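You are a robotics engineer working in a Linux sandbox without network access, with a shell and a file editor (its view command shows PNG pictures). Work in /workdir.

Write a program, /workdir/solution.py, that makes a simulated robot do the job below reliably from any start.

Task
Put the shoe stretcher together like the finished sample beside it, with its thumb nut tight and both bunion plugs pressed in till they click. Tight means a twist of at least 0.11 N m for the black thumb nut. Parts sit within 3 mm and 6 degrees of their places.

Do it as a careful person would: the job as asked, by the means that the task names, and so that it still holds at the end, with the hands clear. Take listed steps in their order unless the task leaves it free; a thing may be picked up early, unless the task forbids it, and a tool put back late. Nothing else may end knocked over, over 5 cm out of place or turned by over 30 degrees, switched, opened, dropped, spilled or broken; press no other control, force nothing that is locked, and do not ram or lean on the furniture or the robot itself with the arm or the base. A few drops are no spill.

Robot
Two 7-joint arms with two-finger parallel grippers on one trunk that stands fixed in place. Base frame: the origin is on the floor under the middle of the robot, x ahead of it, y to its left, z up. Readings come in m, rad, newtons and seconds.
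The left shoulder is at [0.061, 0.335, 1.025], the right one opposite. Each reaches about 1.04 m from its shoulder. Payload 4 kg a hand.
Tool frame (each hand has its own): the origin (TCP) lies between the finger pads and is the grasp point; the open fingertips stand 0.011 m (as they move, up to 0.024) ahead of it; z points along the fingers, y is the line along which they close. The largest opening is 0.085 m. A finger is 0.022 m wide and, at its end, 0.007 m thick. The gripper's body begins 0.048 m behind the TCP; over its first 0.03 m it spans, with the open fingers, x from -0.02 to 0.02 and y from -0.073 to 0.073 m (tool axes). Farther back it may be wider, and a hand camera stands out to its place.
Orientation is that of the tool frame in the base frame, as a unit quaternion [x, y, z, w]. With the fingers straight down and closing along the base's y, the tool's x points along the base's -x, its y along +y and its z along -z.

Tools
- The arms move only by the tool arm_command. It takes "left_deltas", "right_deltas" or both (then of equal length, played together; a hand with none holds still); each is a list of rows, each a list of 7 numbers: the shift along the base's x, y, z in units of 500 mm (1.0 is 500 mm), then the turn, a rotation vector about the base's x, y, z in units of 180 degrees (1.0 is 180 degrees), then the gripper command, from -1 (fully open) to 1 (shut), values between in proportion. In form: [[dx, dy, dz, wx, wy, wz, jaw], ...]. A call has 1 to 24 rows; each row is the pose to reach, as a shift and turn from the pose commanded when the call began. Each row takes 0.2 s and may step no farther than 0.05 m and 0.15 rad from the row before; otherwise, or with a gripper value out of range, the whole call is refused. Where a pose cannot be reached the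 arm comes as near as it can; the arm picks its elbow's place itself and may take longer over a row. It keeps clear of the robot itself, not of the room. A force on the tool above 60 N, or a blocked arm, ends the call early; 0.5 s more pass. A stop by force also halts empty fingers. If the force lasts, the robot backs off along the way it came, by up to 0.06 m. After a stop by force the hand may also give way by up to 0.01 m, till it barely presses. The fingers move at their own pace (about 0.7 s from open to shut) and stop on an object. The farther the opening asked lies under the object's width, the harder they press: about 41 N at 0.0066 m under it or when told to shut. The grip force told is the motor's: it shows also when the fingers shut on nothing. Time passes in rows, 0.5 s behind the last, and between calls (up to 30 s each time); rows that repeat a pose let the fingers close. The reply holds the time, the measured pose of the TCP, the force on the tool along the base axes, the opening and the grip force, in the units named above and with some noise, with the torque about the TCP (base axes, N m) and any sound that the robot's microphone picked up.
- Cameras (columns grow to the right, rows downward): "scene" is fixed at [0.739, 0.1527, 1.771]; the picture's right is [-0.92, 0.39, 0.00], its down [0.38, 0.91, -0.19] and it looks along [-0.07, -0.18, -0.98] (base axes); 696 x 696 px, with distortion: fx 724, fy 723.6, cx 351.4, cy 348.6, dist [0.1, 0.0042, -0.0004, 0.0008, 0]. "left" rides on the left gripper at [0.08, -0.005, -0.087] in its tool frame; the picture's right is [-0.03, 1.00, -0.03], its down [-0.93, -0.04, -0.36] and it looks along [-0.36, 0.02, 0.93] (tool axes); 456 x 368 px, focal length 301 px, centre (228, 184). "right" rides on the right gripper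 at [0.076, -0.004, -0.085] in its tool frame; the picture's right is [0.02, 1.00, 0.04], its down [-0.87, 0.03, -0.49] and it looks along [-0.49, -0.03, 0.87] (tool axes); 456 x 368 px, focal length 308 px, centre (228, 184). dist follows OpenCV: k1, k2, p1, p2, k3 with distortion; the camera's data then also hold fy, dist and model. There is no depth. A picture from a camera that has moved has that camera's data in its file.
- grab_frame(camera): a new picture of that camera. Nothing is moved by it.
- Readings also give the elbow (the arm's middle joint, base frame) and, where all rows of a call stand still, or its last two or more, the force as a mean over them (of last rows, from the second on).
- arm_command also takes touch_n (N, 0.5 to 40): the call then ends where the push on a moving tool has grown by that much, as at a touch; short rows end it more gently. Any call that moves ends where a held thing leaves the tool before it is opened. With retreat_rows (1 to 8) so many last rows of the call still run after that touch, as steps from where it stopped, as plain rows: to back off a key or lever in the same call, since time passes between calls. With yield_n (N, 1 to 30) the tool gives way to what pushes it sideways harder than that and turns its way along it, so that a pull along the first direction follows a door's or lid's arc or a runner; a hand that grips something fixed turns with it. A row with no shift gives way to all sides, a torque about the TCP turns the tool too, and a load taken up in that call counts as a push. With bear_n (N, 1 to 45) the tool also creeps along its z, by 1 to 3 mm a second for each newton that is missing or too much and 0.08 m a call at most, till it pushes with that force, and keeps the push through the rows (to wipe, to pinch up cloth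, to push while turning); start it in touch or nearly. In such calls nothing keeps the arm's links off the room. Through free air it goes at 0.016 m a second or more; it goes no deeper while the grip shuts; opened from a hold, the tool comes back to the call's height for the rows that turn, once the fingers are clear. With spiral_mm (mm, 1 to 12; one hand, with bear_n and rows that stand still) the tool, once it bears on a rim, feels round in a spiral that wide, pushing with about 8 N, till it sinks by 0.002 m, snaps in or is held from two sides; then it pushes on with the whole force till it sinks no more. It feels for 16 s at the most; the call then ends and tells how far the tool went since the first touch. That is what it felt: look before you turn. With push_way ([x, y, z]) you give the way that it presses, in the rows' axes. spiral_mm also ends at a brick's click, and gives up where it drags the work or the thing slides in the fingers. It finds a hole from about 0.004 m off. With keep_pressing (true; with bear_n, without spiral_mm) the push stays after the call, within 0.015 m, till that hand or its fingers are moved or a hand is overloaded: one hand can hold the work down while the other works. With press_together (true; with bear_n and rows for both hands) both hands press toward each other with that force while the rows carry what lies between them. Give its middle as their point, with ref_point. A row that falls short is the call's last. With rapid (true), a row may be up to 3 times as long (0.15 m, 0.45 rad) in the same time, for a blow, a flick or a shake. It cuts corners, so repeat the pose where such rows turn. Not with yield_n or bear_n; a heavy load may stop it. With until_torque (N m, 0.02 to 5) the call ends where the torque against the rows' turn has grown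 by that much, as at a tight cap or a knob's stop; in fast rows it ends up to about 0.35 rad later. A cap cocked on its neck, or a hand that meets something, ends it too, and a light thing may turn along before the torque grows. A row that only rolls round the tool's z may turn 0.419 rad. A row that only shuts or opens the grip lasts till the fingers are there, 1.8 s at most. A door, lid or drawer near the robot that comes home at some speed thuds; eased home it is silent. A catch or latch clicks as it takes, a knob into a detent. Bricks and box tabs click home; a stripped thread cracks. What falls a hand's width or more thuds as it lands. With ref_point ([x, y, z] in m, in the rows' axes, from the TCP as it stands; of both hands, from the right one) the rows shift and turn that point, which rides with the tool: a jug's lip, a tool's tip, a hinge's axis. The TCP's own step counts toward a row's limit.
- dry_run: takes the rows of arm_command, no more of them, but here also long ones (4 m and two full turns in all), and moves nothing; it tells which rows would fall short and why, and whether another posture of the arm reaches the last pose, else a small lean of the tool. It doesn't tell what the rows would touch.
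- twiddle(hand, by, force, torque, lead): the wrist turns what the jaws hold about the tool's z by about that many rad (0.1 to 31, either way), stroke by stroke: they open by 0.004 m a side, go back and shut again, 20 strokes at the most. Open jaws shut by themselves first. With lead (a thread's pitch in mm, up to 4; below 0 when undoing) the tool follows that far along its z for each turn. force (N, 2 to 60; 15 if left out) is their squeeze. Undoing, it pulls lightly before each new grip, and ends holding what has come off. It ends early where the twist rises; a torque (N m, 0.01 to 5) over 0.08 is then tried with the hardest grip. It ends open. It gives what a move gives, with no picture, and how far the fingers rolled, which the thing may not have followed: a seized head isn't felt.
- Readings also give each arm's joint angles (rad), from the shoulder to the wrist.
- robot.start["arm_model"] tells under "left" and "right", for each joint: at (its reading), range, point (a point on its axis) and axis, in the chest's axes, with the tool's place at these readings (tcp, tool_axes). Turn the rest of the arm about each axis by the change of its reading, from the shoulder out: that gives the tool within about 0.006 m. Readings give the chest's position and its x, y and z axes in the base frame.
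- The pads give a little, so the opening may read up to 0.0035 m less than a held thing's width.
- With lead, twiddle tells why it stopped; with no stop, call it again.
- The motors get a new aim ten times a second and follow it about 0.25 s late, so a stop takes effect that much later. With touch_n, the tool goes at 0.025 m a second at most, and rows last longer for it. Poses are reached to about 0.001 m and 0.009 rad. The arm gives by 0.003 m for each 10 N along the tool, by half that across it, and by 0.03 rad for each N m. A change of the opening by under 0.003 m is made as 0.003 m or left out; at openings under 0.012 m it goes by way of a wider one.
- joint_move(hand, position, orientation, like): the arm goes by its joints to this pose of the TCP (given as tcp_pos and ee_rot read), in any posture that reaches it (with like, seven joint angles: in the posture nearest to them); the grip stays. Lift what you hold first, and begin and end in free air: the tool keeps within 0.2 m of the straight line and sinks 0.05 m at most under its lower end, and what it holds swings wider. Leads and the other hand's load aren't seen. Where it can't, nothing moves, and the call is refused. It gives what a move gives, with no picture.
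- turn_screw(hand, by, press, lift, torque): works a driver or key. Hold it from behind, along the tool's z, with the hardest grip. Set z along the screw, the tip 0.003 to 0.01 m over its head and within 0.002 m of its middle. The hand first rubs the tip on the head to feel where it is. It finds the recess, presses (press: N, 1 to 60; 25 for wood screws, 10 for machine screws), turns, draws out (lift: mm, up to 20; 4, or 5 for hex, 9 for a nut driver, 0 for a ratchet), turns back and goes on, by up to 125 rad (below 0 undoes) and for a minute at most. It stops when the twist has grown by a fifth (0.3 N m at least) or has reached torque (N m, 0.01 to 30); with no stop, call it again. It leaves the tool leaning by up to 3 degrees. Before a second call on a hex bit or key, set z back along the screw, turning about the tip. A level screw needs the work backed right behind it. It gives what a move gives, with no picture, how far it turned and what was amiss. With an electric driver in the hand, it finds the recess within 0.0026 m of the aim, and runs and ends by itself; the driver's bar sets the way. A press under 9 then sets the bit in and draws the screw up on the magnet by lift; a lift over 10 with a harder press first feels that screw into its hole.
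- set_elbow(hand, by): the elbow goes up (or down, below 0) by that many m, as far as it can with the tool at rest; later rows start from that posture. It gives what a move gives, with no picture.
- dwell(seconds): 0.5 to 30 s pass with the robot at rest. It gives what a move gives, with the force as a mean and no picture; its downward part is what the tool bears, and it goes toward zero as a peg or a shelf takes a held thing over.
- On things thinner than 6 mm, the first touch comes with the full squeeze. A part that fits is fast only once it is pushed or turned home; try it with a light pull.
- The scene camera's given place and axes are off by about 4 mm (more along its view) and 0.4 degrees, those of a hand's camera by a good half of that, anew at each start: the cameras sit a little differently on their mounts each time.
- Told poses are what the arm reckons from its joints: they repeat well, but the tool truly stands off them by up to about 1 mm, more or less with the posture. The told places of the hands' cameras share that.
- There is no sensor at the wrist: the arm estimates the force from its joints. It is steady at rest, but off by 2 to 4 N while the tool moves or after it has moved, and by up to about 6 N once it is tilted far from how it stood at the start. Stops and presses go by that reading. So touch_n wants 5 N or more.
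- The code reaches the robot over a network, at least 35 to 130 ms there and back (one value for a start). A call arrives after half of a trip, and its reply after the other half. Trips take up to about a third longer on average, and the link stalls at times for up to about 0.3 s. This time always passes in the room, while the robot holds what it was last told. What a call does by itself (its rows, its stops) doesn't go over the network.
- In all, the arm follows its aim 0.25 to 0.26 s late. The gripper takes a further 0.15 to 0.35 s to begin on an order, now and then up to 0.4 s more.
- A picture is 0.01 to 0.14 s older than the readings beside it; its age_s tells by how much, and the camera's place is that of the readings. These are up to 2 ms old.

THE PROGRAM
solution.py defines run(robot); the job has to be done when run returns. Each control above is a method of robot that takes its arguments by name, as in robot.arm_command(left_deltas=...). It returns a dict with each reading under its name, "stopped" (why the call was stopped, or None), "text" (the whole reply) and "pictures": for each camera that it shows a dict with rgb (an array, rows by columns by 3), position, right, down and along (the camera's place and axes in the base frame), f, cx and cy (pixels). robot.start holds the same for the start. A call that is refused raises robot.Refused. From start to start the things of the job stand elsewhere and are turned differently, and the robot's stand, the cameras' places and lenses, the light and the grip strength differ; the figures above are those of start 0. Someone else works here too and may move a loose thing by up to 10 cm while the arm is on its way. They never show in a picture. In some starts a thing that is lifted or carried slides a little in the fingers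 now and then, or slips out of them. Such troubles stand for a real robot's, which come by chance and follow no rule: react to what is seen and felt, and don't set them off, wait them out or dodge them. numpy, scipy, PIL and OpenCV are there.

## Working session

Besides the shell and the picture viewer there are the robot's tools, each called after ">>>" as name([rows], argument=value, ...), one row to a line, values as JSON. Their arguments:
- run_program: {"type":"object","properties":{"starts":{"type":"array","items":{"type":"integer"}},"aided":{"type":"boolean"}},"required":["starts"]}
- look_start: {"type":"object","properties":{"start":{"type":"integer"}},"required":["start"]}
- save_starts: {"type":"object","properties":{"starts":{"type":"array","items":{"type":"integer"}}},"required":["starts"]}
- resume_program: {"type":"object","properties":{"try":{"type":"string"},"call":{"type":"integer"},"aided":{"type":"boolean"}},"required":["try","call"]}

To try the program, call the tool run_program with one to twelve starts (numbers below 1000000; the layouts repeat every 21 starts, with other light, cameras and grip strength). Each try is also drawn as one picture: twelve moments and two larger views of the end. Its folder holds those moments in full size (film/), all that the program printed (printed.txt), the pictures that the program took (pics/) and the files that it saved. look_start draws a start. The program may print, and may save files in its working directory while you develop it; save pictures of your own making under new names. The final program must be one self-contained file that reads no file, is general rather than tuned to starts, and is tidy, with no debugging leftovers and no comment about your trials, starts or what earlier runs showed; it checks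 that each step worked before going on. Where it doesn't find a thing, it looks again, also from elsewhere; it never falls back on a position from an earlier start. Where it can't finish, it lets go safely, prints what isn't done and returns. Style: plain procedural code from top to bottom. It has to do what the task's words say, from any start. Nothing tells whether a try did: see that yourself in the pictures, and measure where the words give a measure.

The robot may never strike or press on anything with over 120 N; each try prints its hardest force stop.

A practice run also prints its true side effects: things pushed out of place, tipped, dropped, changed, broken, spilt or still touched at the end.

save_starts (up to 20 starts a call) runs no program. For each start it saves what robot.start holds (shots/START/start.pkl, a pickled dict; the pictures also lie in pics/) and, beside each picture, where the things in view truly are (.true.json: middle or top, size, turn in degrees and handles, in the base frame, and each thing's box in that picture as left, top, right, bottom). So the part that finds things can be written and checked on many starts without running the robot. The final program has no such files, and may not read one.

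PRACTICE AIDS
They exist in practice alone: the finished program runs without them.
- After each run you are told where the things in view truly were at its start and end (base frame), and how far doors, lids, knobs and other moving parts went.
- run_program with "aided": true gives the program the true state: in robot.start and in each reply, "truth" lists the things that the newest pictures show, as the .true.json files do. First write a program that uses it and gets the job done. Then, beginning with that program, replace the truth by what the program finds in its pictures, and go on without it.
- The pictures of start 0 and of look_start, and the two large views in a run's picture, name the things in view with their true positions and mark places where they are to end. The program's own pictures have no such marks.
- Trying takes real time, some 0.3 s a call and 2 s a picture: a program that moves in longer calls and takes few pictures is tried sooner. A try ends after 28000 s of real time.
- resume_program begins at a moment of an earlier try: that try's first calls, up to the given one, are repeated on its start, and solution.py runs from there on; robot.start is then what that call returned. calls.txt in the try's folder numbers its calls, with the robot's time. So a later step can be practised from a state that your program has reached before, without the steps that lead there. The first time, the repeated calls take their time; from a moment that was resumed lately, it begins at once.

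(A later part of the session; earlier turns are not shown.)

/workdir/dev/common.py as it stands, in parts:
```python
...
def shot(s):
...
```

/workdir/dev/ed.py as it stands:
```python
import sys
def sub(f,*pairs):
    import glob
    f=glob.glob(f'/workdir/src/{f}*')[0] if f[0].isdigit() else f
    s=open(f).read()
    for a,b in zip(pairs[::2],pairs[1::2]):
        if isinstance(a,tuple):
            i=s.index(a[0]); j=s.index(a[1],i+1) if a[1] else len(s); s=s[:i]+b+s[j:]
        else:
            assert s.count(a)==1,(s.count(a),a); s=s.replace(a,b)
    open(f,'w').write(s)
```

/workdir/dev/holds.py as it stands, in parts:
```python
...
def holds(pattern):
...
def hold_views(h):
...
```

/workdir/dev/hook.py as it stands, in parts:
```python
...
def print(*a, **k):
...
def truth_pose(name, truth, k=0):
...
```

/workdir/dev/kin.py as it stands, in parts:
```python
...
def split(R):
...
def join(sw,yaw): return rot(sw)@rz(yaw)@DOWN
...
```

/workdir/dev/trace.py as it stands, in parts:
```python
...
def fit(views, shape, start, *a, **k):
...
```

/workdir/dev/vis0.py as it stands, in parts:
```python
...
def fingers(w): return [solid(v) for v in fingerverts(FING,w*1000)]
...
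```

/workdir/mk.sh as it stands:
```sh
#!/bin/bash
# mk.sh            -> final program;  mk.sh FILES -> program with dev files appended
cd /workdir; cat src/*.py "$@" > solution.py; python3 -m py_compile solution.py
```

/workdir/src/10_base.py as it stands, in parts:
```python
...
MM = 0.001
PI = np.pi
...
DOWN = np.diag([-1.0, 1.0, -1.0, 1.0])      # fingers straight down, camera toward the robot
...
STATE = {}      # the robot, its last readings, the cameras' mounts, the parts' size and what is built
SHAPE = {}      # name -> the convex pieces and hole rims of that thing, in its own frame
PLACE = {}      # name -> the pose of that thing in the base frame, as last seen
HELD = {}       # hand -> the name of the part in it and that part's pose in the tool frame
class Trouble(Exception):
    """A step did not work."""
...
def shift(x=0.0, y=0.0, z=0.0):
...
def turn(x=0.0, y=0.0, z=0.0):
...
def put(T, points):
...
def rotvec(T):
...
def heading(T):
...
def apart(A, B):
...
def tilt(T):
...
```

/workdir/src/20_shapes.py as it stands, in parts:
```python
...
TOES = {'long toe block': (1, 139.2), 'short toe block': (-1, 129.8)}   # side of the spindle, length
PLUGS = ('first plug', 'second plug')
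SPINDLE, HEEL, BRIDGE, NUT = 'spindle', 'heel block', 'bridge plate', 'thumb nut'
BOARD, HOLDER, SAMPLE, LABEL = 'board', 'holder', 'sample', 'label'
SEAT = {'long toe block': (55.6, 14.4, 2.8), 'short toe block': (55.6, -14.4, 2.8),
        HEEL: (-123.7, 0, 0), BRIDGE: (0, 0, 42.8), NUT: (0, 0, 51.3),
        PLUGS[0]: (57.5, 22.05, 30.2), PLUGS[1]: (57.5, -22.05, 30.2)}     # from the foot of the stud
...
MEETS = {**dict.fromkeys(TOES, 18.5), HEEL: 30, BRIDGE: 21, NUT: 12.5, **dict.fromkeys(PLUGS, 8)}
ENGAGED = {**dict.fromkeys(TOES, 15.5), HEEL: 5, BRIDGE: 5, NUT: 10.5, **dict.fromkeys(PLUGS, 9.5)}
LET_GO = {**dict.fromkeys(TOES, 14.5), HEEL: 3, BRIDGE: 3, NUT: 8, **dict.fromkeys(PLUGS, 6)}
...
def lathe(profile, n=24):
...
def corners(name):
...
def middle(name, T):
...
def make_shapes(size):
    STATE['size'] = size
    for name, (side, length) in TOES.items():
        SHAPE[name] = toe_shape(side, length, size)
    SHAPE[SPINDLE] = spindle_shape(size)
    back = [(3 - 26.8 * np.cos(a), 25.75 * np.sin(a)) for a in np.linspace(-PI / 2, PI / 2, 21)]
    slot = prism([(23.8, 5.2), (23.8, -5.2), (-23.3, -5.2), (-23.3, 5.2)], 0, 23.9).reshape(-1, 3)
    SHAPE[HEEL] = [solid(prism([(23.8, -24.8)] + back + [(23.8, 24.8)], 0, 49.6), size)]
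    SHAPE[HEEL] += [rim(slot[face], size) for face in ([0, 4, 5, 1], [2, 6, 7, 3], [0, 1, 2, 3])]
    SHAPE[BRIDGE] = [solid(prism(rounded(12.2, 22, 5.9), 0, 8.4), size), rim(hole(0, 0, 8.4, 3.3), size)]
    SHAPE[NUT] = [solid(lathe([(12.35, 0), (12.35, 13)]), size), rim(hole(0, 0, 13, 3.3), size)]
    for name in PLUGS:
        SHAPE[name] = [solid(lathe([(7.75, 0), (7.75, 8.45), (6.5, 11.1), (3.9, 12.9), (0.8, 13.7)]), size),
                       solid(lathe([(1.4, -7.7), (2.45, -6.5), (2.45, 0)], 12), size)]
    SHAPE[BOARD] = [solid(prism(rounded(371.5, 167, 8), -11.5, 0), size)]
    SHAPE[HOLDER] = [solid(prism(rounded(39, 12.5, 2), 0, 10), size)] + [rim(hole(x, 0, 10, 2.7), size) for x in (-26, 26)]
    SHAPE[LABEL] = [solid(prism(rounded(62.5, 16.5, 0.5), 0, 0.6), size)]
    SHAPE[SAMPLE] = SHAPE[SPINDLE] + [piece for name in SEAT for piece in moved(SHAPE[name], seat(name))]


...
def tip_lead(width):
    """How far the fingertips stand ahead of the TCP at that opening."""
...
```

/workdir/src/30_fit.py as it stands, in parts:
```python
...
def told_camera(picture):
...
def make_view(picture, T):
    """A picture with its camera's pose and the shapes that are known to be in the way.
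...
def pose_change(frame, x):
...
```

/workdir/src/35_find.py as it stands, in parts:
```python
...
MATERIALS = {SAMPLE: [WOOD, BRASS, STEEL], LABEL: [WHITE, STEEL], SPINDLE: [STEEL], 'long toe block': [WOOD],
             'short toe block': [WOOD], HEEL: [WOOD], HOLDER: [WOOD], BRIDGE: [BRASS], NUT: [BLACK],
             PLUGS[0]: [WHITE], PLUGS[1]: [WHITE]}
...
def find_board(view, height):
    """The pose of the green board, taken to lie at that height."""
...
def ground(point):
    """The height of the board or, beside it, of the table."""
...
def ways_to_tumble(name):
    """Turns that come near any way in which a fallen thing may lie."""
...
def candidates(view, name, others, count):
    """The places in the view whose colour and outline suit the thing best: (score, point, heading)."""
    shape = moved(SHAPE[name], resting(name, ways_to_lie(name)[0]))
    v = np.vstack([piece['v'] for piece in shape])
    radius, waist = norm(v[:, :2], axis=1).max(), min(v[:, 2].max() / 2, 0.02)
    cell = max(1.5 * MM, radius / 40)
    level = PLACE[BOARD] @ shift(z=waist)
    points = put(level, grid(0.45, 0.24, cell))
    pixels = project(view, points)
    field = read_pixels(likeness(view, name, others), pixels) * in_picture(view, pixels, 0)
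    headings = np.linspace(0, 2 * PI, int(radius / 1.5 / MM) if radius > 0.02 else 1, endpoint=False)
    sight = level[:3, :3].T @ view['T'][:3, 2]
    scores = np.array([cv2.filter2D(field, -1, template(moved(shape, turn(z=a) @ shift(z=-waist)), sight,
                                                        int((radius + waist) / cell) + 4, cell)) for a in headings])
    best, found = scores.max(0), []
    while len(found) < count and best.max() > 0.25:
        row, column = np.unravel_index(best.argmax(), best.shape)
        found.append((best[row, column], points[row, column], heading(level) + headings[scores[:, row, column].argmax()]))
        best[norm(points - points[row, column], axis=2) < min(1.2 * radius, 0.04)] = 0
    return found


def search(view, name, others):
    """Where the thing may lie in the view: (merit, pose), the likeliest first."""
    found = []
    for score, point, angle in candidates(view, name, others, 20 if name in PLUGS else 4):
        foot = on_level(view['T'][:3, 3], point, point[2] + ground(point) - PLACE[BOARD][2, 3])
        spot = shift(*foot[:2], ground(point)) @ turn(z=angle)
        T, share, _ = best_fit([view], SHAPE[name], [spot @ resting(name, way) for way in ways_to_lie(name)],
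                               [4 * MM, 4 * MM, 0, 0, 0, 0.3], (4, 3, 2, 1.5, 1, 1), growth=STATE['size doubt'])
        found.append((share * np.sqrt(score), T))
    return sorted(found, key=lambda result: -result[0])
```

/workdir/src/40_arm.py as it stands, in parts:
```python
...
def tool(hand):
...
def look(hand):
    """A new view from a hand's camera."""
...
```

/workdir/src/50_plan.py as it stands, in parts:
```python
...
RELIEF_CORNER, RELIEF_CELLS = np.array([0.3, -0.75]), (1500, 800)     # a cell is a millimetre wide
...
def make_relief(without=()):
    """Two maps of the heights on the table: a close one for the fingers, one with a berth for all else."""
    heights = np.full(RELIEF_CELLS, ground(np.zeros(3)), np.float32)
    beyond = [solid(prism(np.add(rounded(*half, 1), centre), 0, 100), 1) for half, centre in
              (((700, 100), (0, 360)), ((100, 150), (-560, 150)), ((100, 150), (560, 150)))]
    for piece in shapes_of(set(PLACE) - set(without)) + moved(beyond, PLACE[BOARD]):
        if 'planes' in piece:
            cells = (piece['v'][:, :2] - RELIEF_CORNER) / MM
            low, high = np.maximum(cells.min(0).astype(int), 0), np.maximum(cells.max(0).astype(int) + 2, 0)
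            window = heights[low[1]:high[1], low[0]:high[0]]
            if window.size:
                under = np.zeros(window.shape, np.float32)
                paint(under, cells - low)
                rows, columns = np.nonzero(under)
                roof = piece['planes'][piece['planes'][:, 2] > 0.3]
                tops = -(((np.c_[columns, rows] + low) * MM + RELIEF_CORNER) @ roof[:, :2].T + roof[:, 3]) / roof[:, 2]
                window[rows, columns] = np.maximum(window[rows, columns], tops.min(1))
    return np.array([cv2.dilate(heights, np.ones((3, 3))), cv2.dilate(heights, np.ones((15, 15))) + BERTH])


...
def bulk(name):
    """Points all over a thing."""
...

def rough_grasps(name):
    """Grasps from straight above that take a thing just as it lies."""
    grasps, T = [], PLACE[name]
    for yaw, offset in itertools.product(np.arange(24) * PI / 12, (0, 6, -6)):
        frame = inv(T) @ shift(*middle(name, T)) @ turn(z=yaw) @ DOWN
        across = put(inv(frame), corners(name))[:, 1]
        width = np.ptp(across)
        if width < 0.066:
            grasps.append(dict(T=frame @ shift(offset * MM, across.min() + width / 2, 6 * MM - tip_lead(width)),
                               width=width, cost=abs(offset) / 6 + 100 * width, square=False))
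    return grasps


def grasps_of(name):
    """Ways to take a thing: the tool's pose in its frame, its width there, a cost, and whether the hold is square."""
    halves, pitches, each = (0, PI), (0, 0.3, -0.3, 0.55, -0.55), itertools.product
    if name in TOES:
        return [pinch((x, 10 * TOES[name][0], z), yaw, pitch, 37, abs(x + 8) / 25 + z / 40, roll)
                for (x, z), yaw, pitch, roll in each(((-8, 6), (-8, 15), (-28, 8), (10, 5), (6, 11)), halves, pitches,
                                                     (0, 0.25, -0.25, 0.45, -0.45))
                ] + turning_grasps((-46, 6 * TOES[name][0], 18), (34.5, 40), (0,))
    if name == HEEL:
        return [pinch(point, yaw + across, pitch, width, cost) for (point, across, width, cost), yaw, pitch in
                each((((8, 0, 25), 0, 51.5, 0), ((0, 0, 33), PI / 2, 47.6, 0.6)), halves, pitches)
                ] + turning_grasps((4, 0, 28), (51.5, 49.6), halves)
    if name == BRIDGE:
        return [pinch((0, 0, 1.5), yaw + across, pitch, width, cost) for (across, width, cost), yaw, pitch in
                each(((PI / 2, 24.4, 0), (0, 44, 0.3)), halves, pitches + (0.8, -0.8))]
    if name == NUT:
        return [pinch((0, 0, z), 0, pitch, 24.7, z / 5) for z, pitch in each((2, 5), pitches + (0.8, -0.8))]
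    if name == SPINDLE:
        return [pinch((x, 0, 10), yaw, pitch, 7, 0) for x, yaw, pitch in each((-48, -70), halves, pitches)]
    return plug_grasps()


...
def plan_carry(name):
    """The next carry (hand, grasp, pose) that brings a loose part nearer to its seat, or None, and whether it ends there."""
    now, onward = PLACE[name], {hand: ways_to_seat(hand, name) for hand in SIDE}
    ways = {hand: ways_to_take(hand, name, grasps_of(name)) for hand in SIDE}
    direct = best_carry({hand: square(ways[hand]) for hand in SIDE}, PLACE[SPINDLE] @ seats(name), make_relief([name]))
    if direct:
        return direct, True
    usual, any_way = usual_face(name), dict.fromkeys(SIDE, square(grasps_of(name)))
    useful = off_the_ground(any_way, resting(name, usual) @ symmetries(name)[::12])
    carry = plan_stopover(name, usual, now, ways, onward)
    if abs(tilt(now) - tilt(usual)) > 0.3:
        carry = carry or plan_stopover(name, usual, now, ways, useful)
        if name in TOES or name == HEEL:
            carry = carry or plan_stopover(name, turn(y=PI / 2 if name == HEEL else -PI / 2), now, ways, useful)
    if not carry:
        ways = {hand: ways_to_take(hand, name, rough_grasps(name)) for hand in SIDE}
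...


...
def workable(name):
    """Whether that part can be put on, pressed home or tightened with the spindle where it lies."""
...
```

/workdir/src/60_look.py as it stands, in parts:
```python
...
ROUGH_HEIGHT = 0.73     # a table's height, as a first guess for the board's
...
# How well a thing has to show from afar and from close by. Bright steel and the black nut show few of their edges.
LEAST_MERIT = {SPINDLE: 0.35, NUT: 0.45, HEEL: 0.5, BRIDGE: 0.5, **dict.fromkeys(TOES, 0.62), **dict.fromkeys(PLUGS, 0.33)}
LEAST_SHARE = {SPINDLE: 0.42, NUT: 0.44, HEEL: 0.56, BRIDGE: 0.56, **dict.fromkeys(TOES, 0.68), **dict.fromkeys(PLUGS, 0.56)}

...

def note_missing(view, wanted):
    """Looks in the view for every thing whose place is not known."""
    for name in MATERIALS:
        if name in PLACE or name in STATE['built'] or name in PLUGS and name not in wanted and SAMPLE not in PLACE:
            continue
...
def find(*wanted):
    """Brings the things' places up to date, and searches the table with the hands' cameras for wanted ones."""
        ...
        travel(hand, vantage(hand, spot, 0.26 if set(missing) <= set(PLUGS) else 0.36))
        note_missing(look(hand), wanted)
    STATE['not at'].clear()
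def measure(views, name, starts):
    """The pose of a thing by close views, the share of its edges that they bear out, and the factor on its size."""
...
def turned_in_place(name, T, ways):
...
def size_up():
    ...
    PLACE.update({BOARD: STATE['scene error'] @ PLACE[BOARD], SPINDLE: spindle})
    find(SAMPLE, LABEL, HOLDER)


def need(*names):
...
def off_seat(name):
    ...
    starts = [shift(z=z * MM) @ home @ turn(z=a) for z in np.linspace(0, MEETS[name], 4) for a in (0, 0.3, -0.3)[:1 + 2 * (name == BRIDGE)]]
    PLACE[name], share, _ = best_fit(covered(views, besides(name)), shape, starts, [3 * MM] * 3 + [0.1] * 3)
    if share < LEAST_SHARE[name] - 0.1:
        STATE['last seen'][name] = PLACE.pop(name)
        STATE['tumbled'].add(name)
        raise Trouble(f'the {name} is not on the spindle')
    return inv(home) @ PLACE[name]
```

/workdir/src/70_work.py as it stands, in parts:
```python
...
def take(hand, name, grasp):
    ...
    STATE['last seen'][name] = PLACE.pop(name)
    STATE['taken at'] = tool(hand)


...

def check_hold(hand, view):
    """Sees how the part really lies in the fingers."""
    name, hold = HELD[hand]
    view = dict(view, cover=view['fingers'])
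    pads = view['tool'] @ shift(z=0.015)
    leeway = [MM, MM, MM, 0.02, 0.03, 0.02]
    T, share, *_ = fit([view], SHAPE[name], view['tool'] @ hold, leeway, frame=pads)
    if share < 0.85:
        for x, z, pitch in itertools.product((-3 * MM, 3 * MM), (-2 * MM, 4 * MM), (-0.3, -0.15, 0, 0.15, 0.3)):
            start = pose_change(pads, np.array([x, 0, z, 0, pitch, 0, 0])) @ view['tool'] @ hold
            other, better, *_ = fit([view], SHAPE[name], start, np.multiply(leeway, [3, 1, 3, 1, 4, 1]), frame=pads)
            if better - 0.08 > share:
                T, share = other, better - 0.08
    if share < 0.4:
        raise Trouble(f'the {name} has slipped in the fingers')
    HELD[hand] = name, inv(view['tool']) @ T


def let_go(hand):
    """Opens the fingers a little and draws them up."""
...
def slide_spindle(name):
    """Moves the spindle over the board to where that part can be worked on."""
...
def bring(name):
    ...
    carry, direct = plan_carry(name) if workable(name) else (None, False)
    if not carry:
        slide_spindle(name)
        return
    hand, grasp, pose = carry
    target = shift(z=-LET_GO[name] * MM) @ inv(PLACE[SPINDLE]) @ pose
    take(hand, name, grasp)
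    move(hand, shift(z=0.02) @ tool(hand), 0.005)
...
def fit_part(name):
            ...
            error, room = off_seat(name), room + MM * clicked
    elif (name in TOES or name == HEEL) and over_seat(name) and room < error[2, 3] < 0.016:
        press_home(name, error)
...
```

View /workdir/v/a.png

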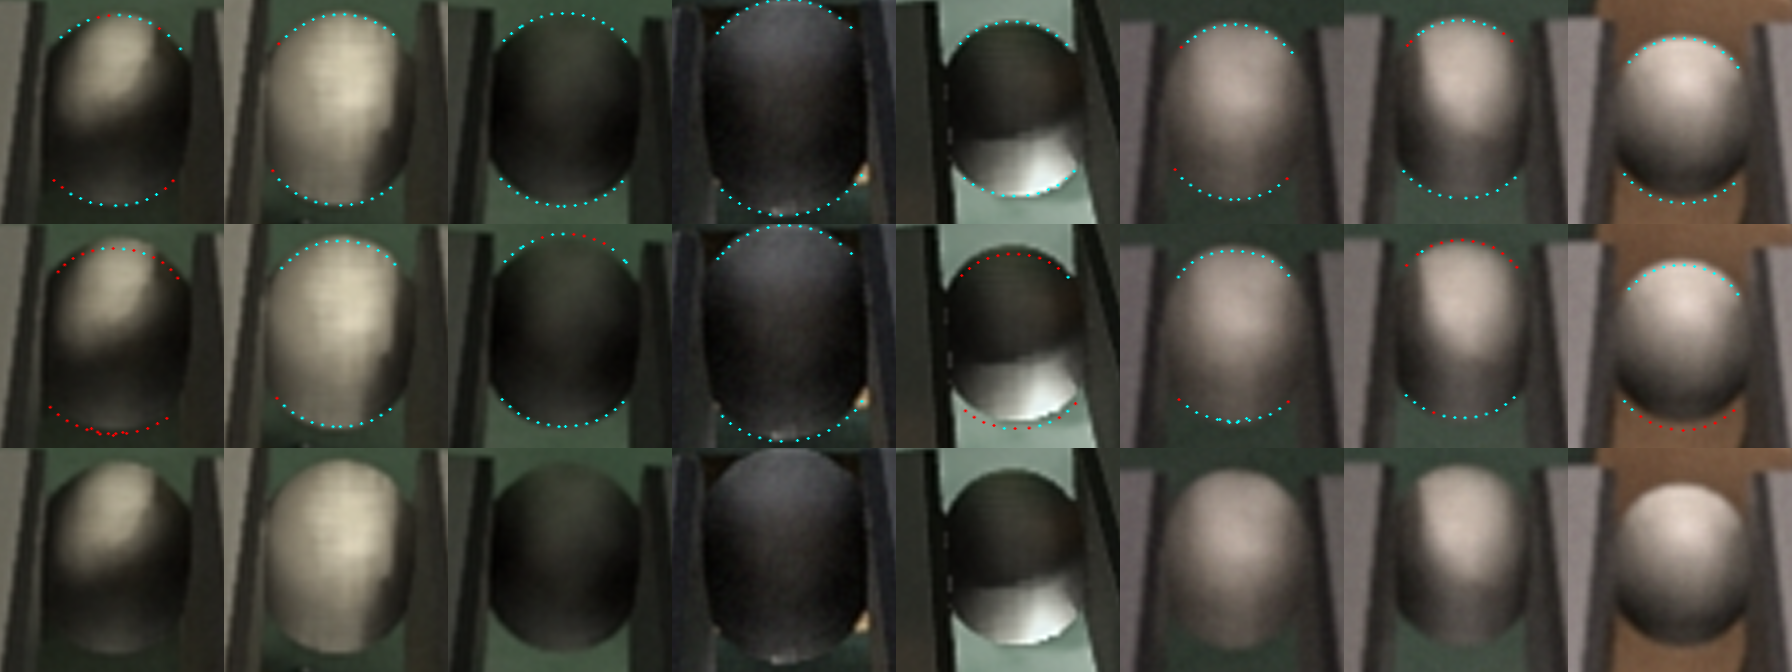

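```bash
cd /workdir && cat > dev/slides.py <<'E'
import re,glob,numpy as np,sys
for f in sorted(glob.glob('/workdir/runs/*/dev.txt')):
    if int(f.split('/')[-2][:3])<int(sys.argv[1]): continue
    name=None
    for l in open(f):
        m=re.match(r'\s*take\(\w+, ([a-z ]+)',l)
        if m: name=m.group(1); k=0
        if 'check_hold' in l and 'moved' in l:
            a=[np.array(x.split(),float) for x in re.findall(r'\[([^\]]*)\]',l)[:2]]; k+=1
            if (np.linalg.norm(a[0])>(1.6 if k==1 else 0.7) or np.linalg.norm(a[1])>1.5) and not ('022' in f and 'long' in name): print(f.split('/')[-2],name,k,re.sub(r'\s+',' ',l.split('share')[1]))
        if 'slipped' in l: print(f.split('/')[-2],l.strip())
E
python dev/slides.py 10
```

```text
020_start15 short toe block 2  0.61 moved [0.7 0.1 2.2] r[-0.6 -2.6 0.1] vs truth [ 0.4 -0. 2.8] o015 
020_start15 short toe block 3  0.79 moved [-0.7 -0.1 -1.5] r[ 0.4 2.3 -0.3] vs truth [-0.5 -0.6 5.2] o017 
020_start18 short toe block 2  0.80 moved [ 1.4 0.3 -1.1] r[ 1.7 -3.4 -0.9] vs truth [-0.3 -0.3 6.1] o019 
020_start18 heel block 2  0.57 moved [-4.1 -0.1 -1.4] r[ 0.1 -2.9 0. ] vs truth [-0. -0.1 1.7] o050 
021_start18 long toe block 2  0.74 moved [-0.1 0. -0.2] r[-0.3 -2.1 -0.3] vs truth [-0.9 2.1 4.8] o012 
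021_start18 short toe block 2  0.37 moved [-3.1 0.2 -0.9] r[ 0.7 9. -0.3] vs truth [ 0.2 0.1 11.1] o025 
021_start18 bridge plate: the bridge plate has slipped out of the right hand
021_start18 thumb nut 1  0.79 moved [ 0.2 -0. -1.6] r[0. 1. 0.1] vs truth [ 0.2 -0.2 -0.2] o056 
021_start25 bridge plate 1  0.82 moved [0. 2.1 0. ] r[ 0.1 -0. 0. ] vs truth [-0.4 -1.3 1.7] o043 
021_start25 bridge plate 2  0.73 moved [-0.5 -3.9 -0.5] r[-1.6 0.1 0.1] vs truth [ 2.6 -0.8 0.7] o044 
021_start5 thumb nut 1  0.64 moved [ 1.5 0.1 -1. ] r[-0.1 -4. 0. ] vs truth [ 2.9 0.3 -0.8] o063 
021_start8 short toe block 3  0.94 moved [-1.2 -0. -0.8] r[-0.2 4. 0.4] vs truth [ 0.2 -1.4 6.6] o022 
021_start8 short toe block 4  0.59 moved [-1.2 -0.2 -1.2] r[0.5 1.9 0.4] vs truth [ 0.7 -0.5 7.8] o024 
021_start8 short toe block 5  0.62 moved [-1.1 0.1 -0.4] r[ 0.1 1.4 -0.1] vs truth [-0.2 0.9 7.2] o026 
021_start8 short toe block 8  0.56 moved [ 0.7 -0.1 0.4] r[ 0. -0.8 -0.1] vs truth [0. 0.2 8. ] o032 
021_start8 short toe block 3  0.94 moved [-0.7 -0.1 -0.4] r[-0.2 1.9 0. ] vs truth [-0.1 0.8 3.3] o041 
021_start8 short toe block 4  0.74 moved [-2.4 -0.1 -1.1] r[0.9 2.9 1. ] vs truth [-0.6 1.7 7.6] o043 
021_start8 short toe block 5  0.61 moved [-2.4 0.4 -0.3] r[ 1. 11.9 -0.2] vs truth [-0.4 1. 13.9] o045 
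021_start8 short toe block 6  0.44 moved [-2.6 0.2 0.4] r[ 0.4 9.8 -0.7] vs truth [ 0.6 -0. 11.1] o047 
021_start8 short toe block: the short toe block has slipped out of the left hand
021_start8 short toe block: the short toe block has slipped out of the left hand
021_start8 short toe block: the short toe block has slipped out of the left hand
022_start0 short toe block 2  0.86 moved [-1.9 0.1 -0.5] r[ 0.4 6.2 -0.1] vs truth [-1.1 0.5 7.5] o026 
022_start0 heel block 2  0.51 moved [-4.2 0.1 -1. ] r[ 0.1 -2.1 -0.2] vs truth [ 0.2 -0.4 1.2] o037 
022_start0 thumb nut 4  0.73 moved [1.2 0. 0.8] r[-0. -0.5 0. ] vs truth [-0.7 -0.8 -4.1] o063 
022_start0 first plug 1  0.55 moved [ 2.2 -0.1 2.7] r[ 0. -8.2 0.1] vs truth [ 2.6 -0.8 -0.9] o077 
022_start0 first plug 5  0.70 moved [ 1.2 -0.1 3.6] r[-0. 17. -0.1] vs truth [-0.9 -2.8 -0.3] o084 
022_start3 long toe block: the long toe block has slipped out of the left hand
022_start3 long toe block: the long toe block has slipped out of the left hand
022_start8 bridge plate 2  0.72 moved [ 0.1 0.9 -2.6] r[ 1.1 -0. -0.2] vs truth [-0.8 0. -2.7] o074 
022_start8 thumb nut 1  0.57 moved [ 2.2 0.1 -3.6] r[ 0.1 -2.2 0.1] vs truth [-2. -1.3 -3.3] o107 
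023_start11 long toe block: the long toe block has slipped out of the right hand
023_start11 heel block: the heel block has slipped out of the left hand
023_start11 bridge plate 2  0.83 moved [-0. -0.3 -0.8] r[ 1.1 -0. -0. ] vs truth [ 0.1 -0.4 0.7] o061 
023_start11 thumb nut 1  0.37 moved [ 1.7 0.2 -3.4] r[ 0.2 4.1 -0. ] vs truth [-1. -2.2 -3. ] o073 
023_start16 first plug 1  0.61 moved [-1. 0.1 -3.8] r[ 0. -15. -0.] vs truth [ 4.6 -0.8 -1.2] o089 
023_start16 first plug 1  0.76 moved [-1.8 0.2 -3.4] r[ 0. -1.5 -0. ] vs truth [ 3. -2.8 -2.1] o095 
023_start16 first plug 2  0.76 moved [ 1.6 -0.1 3.1] r[-0. -0.6 0. ] vs truth [ 0.4 0.5 -0.2] o096 
023_start24 thumb nut 1  0.63 moved [ 1.9 0.2 -3.7] r[-0. 1.6 0. ] vs truth [ 0.2 1. -3.3] o072 
023_start24 thumb nut 2  0.63 moved [-0.3 -0. 2.3] r[-0.2 -5.7 -0. ] vs truth [-0.3 -0.4 -0.5] o073 
023_start26 bridge plate 1  0.71 moved [ 0.1 -3. -6. ] r[-4.5 -0. -0. ] vs truth [-1.2 -3.7 -5.8] o052 
023_start26 bridge plate 2  0.62 moved [-0.1 2.6 5.3] r[ 6.9 0.1 -0. ] vs truth [-1.5 0.2 -0.7] o053 
023_start26 bridge plate 4  0.68 moved [ 0.2 -0.8 -2.1] r[-6.1 -0.1 -0.5] vs truth [-2.1 0.4 -1.4] o057 
023_start26 first plug 1  0.73 moved [-1.4 0.1 -4.5] r[ 0.1 -16.2 -0.1] vs truth [ 1.2 -4.4 -1.8] o084 
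023_start6 bridge plate 2  0.80 moved [-0. -0.3 -0.7] r[3.8 0.1 0.1] vs truth [ 0.1 -0.4 1. ] o059 
023_start6 thumb nut 1  0.56 moved [ 0.8 0.3 -3.5] r[ 0.1 3.2 -0. ] vs truth [-1.6 -0.4 -2.1] o070 
```

```bash
cd /workdir && cat > /tmp/e.py <<'E'
exec(open('dev/ed.py').read())
sub('20', "lathe([(12.35, 0), (12.35, 13)])", "lathe([(12, 0), (12, 13)])", "NUT: 10.5,", "NUT: 9,",
"PLUGS = ('first plug', 'second plug')\nSPINDLE, HEEL, BRIDGE, NUT = 'spindle', 'heel block', 'bridge plate', 'thumb nut'\n",
"PLUGS = ('first plug', 'second plug')\nSPINDLE, HEEL, BRIDGE, NUT = 'spindle', 'heel block', 'bridge plate', 'thumb nut'\nBLOCKS = (*TOES, HEEL)\n")
sub('35', ('    best, found = scores.max(0), []', 'def search'), '''    inner, found = np.all(np.abs(put(inv(level), points)[..., :2]) < corners(BOARD).max(0)[:2], 2), []
    for best in (scores.max(0) * inner, scores.max(0) * ~inner):
        for _ in range(count):
            row, column = np.unravel_index(best.argmax(), best.shape)
            found.append((best[row, column], points[row, column], heading(level) + headings[scores[:, row, column].argmax()]))
            best[norm(points - points[row, column], axis=2) < min(1.2 * radius, 0.04)] = 0
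    return [place for place in found if place[0] > 0.25]


''', "20 if name in PLUGS else 4", "10 if name in PLUGS else 3",
"suit the thing best: (score, point, heading).", "suit the thing best, on the board and beside it: (score, point, heading).")
sub('50', "if name in TOES or name == HEEL:", "if name in BLOCKS:",
('def rough_grasps(name):', 'def grasps_of'), '''def rough_grasps(name):
    """Grasps from above that take a thing just as it lies."""
    grasps, T = [], PLACE[name]
    for yaw, (offset, pitch) in itertools.product(np.arange(24) * PI / 12, ((0, 0), (6, 0), (-6, 0), (0, 0.6), (0, -0.6), (0, -1))):
        frame = inv(T) @ shift(*middle(name, T)) @ turn(z=yaw) @ DOWN @ turn(y=pitch)
        across = put(inv(frame), corners(name))[:, 1]
        width = np.ptp(across)
        if width < 0.066:
            grasps.append(dict(T=frame @ shift(offset * MM, across.min() + width / 2, (6 - 3 * abs(pitch)) * MM - tip_lead(width)),
                               width=width, cost=abs(offset) / 6 + 3 * abs(pitch) + 100 * width, square=False))
    return grasps


''')
sub('60', "LEAST_MERIT = {SPINDLE: 0.35, NUT: 0.45, HEEL: 0.5, BRIDGE: 0.5, ", "LEAST_MERIT = {SAMPLE: 0.38, SPINDLE: 0.35, NUT: 0.45, ",
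"or name in PLUGS and name not in wanted and SAMPLE not in PLACE:", "or name not in (SAMPLE, SPINDLE) and SAMPLE not in PLACE:",
"def note_missing(view, wanted):\n    \"\"\"Looks in the view for every thing whose place is not known.\"\"\"",
"def note_missing(view):\n    \"\"\"Looks in the view for every thing whose place is not known; the sample comes first, as its parts look like the loose ones.\"\"\"",
"    note_missing(view, wanted)", "    note_missing(view)", "note_missing(look(hand), wanted)", "note_missing(look(hand))",
"    find(SAMPLE, LABEL, HOLDER)\n", "    find(SAMPLE)\n    need(SAMPLE)\n    find(LABEL, HOLDER)\n",
'''[3 * MM] * 3 + [0.1] * 3)
    if share < LEAST_SHARE[name] - 0.1:
''', '''[3 * MM] * 3 + [0.1] * 3)
    if share < LEAST_SHARE[name]:
        askew = turned_in_place(name, shift(z=MEETS[name] * MM) @ home, [T for T in ways_to_tumble(name) if tilt(T) < 1.1])
        PLACE[name], share, _ = measure(views, name, [PLACE[name]] + askew)
    if share < LEAST_SHARE[name] - 0.04:
''')
sub('70', "(name in TOES or name == HEEL) and", "name in BLOCKS and",
"    STATE['taken at'] = tool(hand)\n", "    STATE['taken at'], STATE['first hold'] = tool(hand), HELD[hand][1]\n",
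('def check_hold(hand, view):', 'def let_go'), '''def check_hold(hand, view):
    """Sees how the part really lies in the fingers. One picture does not tell how far a small part has slid, only that it has."""
    name, hold = HELD[hand]
    view, start = dict(view, cover=view['fingers']), view['tool'] @ (hold if name in BLOCKS else STATE['first hold'])
    pads = view['tool'] @ shift(z=0.015)
    leeway = [MM, MM, MM, 0.02, 0.03, 0.02] if name in BLOCKS else [MM, MM, 0.5 * MM, 0.01, 0.02, 0.01]
    T, share, *_ = fit([view], SHAPE[name], start, leeway, frame=pads)
    if name in BLOCKS and share < 0.8:
        for x, z, pitch in itertools.product((-3 * MM, 3 * MM), (-2 * MM, 4 * MM), (-0.3, -0.15, 0, 0.15, 0.3)):
            slid = pose_change(pads, np.array([x, 0, z, 0, pitch, 0, 0])) @ start
            other, better, *_ = fit([view], SHAPE[name], slid, np.multiply(leeway, [3, 1, 3, 1, 4, 1]), frame=pads)
            if better - 0.1 > share:
                T, share = other, better - 0.1
    if share < 0.35 or name not in BLOCKS and apart(T, start) > 2.5 * MM:
        raise Trouble(f'the {name} has slid in the fingers')
    HELD[hand] = name, inv(view['tool']) @ T


''',
'''    if not carry:
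        slide_spindle(name)
        return
''', '''    if not carry:
        if workable(name) and norm(put(PLACE[SPINDLE], bulk(SPINDLE)) - middle(name, PLACE[name]), axis=1).min() > 0.12:
            raise Trouble(f'the {name} cannot be taken where it lies')
        slide_spindle(name)
        return
''')
E
python /tmp/e.py; cat > dev/r8.py <<'E'
__name__='x'
exec(open('/workdir/dev/holds.py').read())
for h in holds('runs/02[1-3]*'):
    if h[2] in BLOCKS: continue
    vs=hold_views(h); name=h[2]; out=''
    for v in (vs[0],vs[-1]):
        HELD[h[1]]=name,inv(h[3]); STATE['first hold']=inv(h[3]); T0=v['tool']@inv(h[3])
        T,sh,g,_=fit([v],SHAPE[name],T0,[MM,MM,.5*MM,.01,.02,.01],frame=v['tool']@shift(z=.015))
        out+=f" | {sh:.2f} {np.round(v['tool'][:3,:3].T@(T-T0)[:3,3]/MM,1)} {np.degrees(norm(rotvec(inv(T0)@T))):.1f}"
    print(h[0][:3],h[0][9:],name[:6],out)
E
python dev/r8.py | sort -k3,3 | sed 's/  */ /g'
```

```text
021 18 bridge | 0.87 [-0.7 -0.1 -0.1] 0.1 | 0.92 [-0.8 0.1 0.1] 0.5
021 18 bridge | 0.92 [-0.5 0. -0.3] 0.6 | 0.92 [-0.5 0. -0.3] 0.6
021 25 bridge | 0.76 [-0.8 0.2 -0. ] 1.3 | 0.83 [-0.4 -0.3 0.1] 0.8
021 5 bridge | 0.89 [ 0.2 0. -0. ] 0.2 | 0.84 [0.1 0.1 0.2] 0.6
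022 0 bridge | 0.82 [-0.9 0.1 -0.1] 0.1 | 0.90 [-0.9 0.1 -0.1] 0.0
022 8 bridge | 0.88 [-0.4 0.1 0. ] 0.1 | 0.72 [-0.3 -0.1 0.2] 0.6
023 11 bridge | 0.82 [0.1 0.1 0.2] 0.4 | 0.78 [-0.1 0. 0.5] 1.1
023 16 bridge | 0.89 [-0. -0.1 -0.1] 0.3 | 0.91 [ 0.1 -0.1 0. ] 0.6
023 24 bridge | 0.89 [-0.3 -0.1 -0.3] 0.4 | 0.96 [-0.3 0.2 0. ] 0.3
023 26 bridge | 0.77 [-0.3 -0. -0.1] 0.2 | 0.74 [-0.4 -0.1 0. ] 0.1
023 6 bridge | 0.84 [0.5 0. 0.2] 0.1 | 0.78 [ 0.4 -0.1 0.3] 0.4
021 18 first | 0.96 [1.1 0. 0.2] 0.1 | 0.97 [1.2 0. 0.2] 0.1
021 25 first | 0.86 [0.5 0. 0.1] 0.1 | 0.92 [ 0.7 -0. 0.2] 0.2
021 5 first | 0.86 [-0.1 -0. 0. ] 0.0 | 0.96 [-0. 0.1 -0. ] 0.0
021 5 first | 0.93 [0.7 0.1 0.1] 0.1 | 0.98 [0.7 0. 0.1] 0.1
022 0 first | 0.62 [-0. -0.1 -0. ] 0.0 | 0.83 [0.5 0. 0.1] 0.0
022 0 first | 0.90 [-0.5 0. -0.1] 0.0 | 0.97 [-0.4 0. -0.1] 0.1
022 8 first | 0.90 [ 0.6 -0.2 0.1] 0.0 | 0.90 [ 0.6 -0.1 0.2] 0.2
023 16 first | 0.61 [0.7 0. 0.1] 0.1 | 0.91 [0.8 0.1 0.2] 0.1
023 16 first | 0.85 [-0. 0.2 0. ] 0.1 | 0.91 [0.2 0. 0. ] 0.0
023 24 first | 0.89 [ 0.4 -0. 0.1] 0.1 | 0.97 [ 0.4 -0.1 0.1] 0.1
023 26 first | 0.70 [0.1 0. 0.1] 0.0 | 0.95 [ 0.2 -0. 0. ] 0.0
023 26 first | 0.82 [0.3 0.1 0.1] 0.1 | 0.94 [0.5 0.1 0.1] 0.0
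021 18 second | 0.93 [-0.8 -0. -0.2] 0.1 | 0.91 [-0.7 -0. -0.2] 0.1
021 25 second | 0.96 [0.4 0. 0.1] 0.1 | 0.88 [0.5 0. 0.1] 0.1
022 0 second | 0.90 [0.3 0. 0. ] 0.0 | 0.97 [ 0.3 -0. 0.1] 0.0
022 8 second | 0.90 [ 0.8 -0.1 0.1] 0.1 | 0.88 [ 0.8 -0.1 0.2] 0.0
023 16 second | 0.90 [0.3 0. 0.1] 0.1 | 0.87 [0.4 0. 0.1] 0.1
023 24 second | 0.96 [ 0.2 -0.1 0. ] 0.0 | 0.91 [ 0.3 -0. 0. ] 0.0
023 26 second | 0.82 [0.8 0.1 0.2] 0.1 | 0.64 [0.7 0.1 0.2] 0.1
021 18 thumb | 0.84 [ 0.6 0. -0.1] 0.1 | 0.76 [ 0.5 -0.1 -0.1] 0.1
021 25 thumb | 0.84 [ 0.3 0.2 -0.1] 0.0 | 0.73 [-0.2 0.1 -0. ] 0.0
021 5 thumb | 0.74 [-0.2 0.1 -0.1] 0.3 | 0.73 [-0.2 0.1 -0.1] 0.3
022 0 thumb | 0.68 [-0.1 0.1 -0.1] 0.1 | 0.76 [-0.4 0. -0.2] 0.0
022 8 thumb | 0.75 [-1. 0.1 -0.3] 0.4 | 0.81 [-1. 0. -0.3] 0.5
023 11 thumb | 0.67 [0.1 0.1 0.2] 0.3 | 0.63 [0.2 0.1 0.1] 0.2
023 16 thumb | 0.67 [-0.4 0.1 -0.2] 0.1 | 0.74 [-0.3 0. -0.2] 0.3
023 24 thumb | 0.87 [-0.5 0. -0. ] 0.0 | 0.68 [-0.3 0.1 -0.1] 0.4
023 26 thumb | 0.58 [-0.4 -0.1 -0.2] 0.1 | 0.61 [-0.7 -0.1 -0.2] 0.2
023 6 thumb | 0.69 [ 0.1 0.1 -0. ] 0.3 | 0.68 [ 0. 0.1 -0. ] 0.3
```

```bash
cd /workdir && cat > dev/t5.py <<'E'
exec(open('/workdir/dev/common.py').read())
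for s in map(int,sys.argv[1:]):
    st,tr=shot(s); STATE.update({'size doubt':.025,'built':[],'tumbled':set(),'measured':set(),'not at':{}}); make_shapes(1.0); p=st['pictures']['scene']; PLACE.clear()
    v=make_view(p,told_camera(p)); t0=time.time()
    try: PLACE[BOARD]=find_board(v,ROUGH_HEIGHT)
    except Trouble: print(s,'no board'); continue
    m=search(v,SAMPLE,[])[:2]
    note_missing(v); out=[]
    for n in MATERIALS:
        if n not in PLACE: out.append('-'+n.split()[0])
        elif n in SEAT or n==SPINDLE:
            try:
                d=min(norm((middle(n,PLACE[n])-middle(n,truth_pose(n,tr,k)))[:2]) for k in range(1+(n in PLUGS)))
                if d>.03: out.append(f'WRONG {n} {d:.2f}')
            except IndexError: out.append('?'+n)
    print(s,[round(float(x[0]),2) for x in m],*out,round(time.time()-t0),end=' | ')
E
python dev/t5.py $(seq 0 19) > /tmp/a.txt & python dev/t5.py $(seq 20 39) > /tmp/b.txt; wait; cat /tmp/a.txt /tmp/b.txt
```

```text
0 [0.68, 0.23] 10 | 1 [0.65, 0.2] 10 | 2 [0.65, 0.17] 11 | 3 [0.62, 0.18] 10 | 4 [0.2, 0.2] -sample -label -long -short -heel -holder -bridge -thumb -first -second 4 | 5 [0.63, 0.21] 9 | 6 [0.63, 0.17] 11 | 7 [0.66, 0.23] 9 | 8 [0.67, 0.16] 9 | 9 [0.68, 0.2] 8 | 10 [0.66, 0.14] 11 | 11 [0.62, 0.21] 9 | 12 [0.62, 0.21] 10 | 13 [0.69, 0.23] 10 | 14 [0.69, 0.23] 9 | 15 [0.68, 0.18] 9 | 16 [0.11, 0.1] -sample -label -long -short -heel -holder -bridge -thumb -first -second 4 | 17 [0.72, 0.21] 11 | 18 [0.61, 0.16] 10 | 19 [0.68, 0.27] 10 | 20 [0.66, 0.2] 9 | 21 [0.71, 0.17] -heel 12 | 22 [0.63, 0.14] 10 | 23 [0.67, 0.23] -heel 9 | 24 [0.18, 0.13] -sample -label -long -short -heel -holder -bridge -thumb -first -second 5 | 25 [0.61, 0.19] -short 8 | 26 [0.67, 0.21] 10 | 27 [0.63, 0.2] 10 | 28 [0.59, 0.23] 10 | 29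 [0.68, 0.21] -heel 10 | 30 [0.63, 0.2] 8 | 31 [0.69, 0.22] 10 | 32 [0.54, 0.18] -long -heel 9 | 33 [0.65, 0.19] 9 | 34 [0.7, 0.22] 11 | 35 [0.66, 0.13] 10 | 36 [0.61, 0.22] -bridge 12 | 37 [0.64, 0.17] WRONG second plug 0.40 12 | 38 [0.65, 0.22] 11 | 39 [0.59, 0.21] 10 | 
```

```bash
cd /workdir && cat > /tmp/e.py <<'E'
exec(open('dev/ed.py').read())
sub('60', "    find(LABEL, HOLDER)\n", "    find(*MATERIALS)\n", "**dict.fromkeys(PLUGS, 0.56)", "**dict.fromkeys(PLUGS, 0.62)")
sub('50', "    heights = np.full(RELIEF_CELLS, ground(np.zeros(3)), np.float32)\n",
"    unknown = 0 if SAMPLE in PLACE else 0.08\n    heights = np.full(RELIEF_CELLS, ground(np.zeros(3)) + unknown, np.float32)\n")
E
python /tmp/e.py; ./mk.sh dev/hook.py dev/trace.py; cat > dev/lint.py <<'E'
import ast,builtins,symtable,sys
src=''.join(open(f).read() for f in sorted(__import__('glob').glob('/workdir/src/*.py')))
top=symtable.symtable(src,'s','exec'); G={s.get_name() for s in top.get_symbols() if s.is_assigned() or s.is_imported()}; used=set()
def walk(t):
    for s in t.get_symbols():
        if s.is_referenced() and (s.is_global() or t is top):
            used.add(s.get_name())
            if s.get_name() not in G and not hasattr(builtins,s.get_name()): print('undefined',s.get_name(),'in',t.get_name())
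    for c in t.get_children(): walk(c)
walk(top); print('unused',G-used-{'run'}); print('long lines',[i for i,l in enumerate(src.split('\n')) if len(l)>135])
E
python dev/lint.py
```

```text
unused set()
long lines [766, 1386]
```

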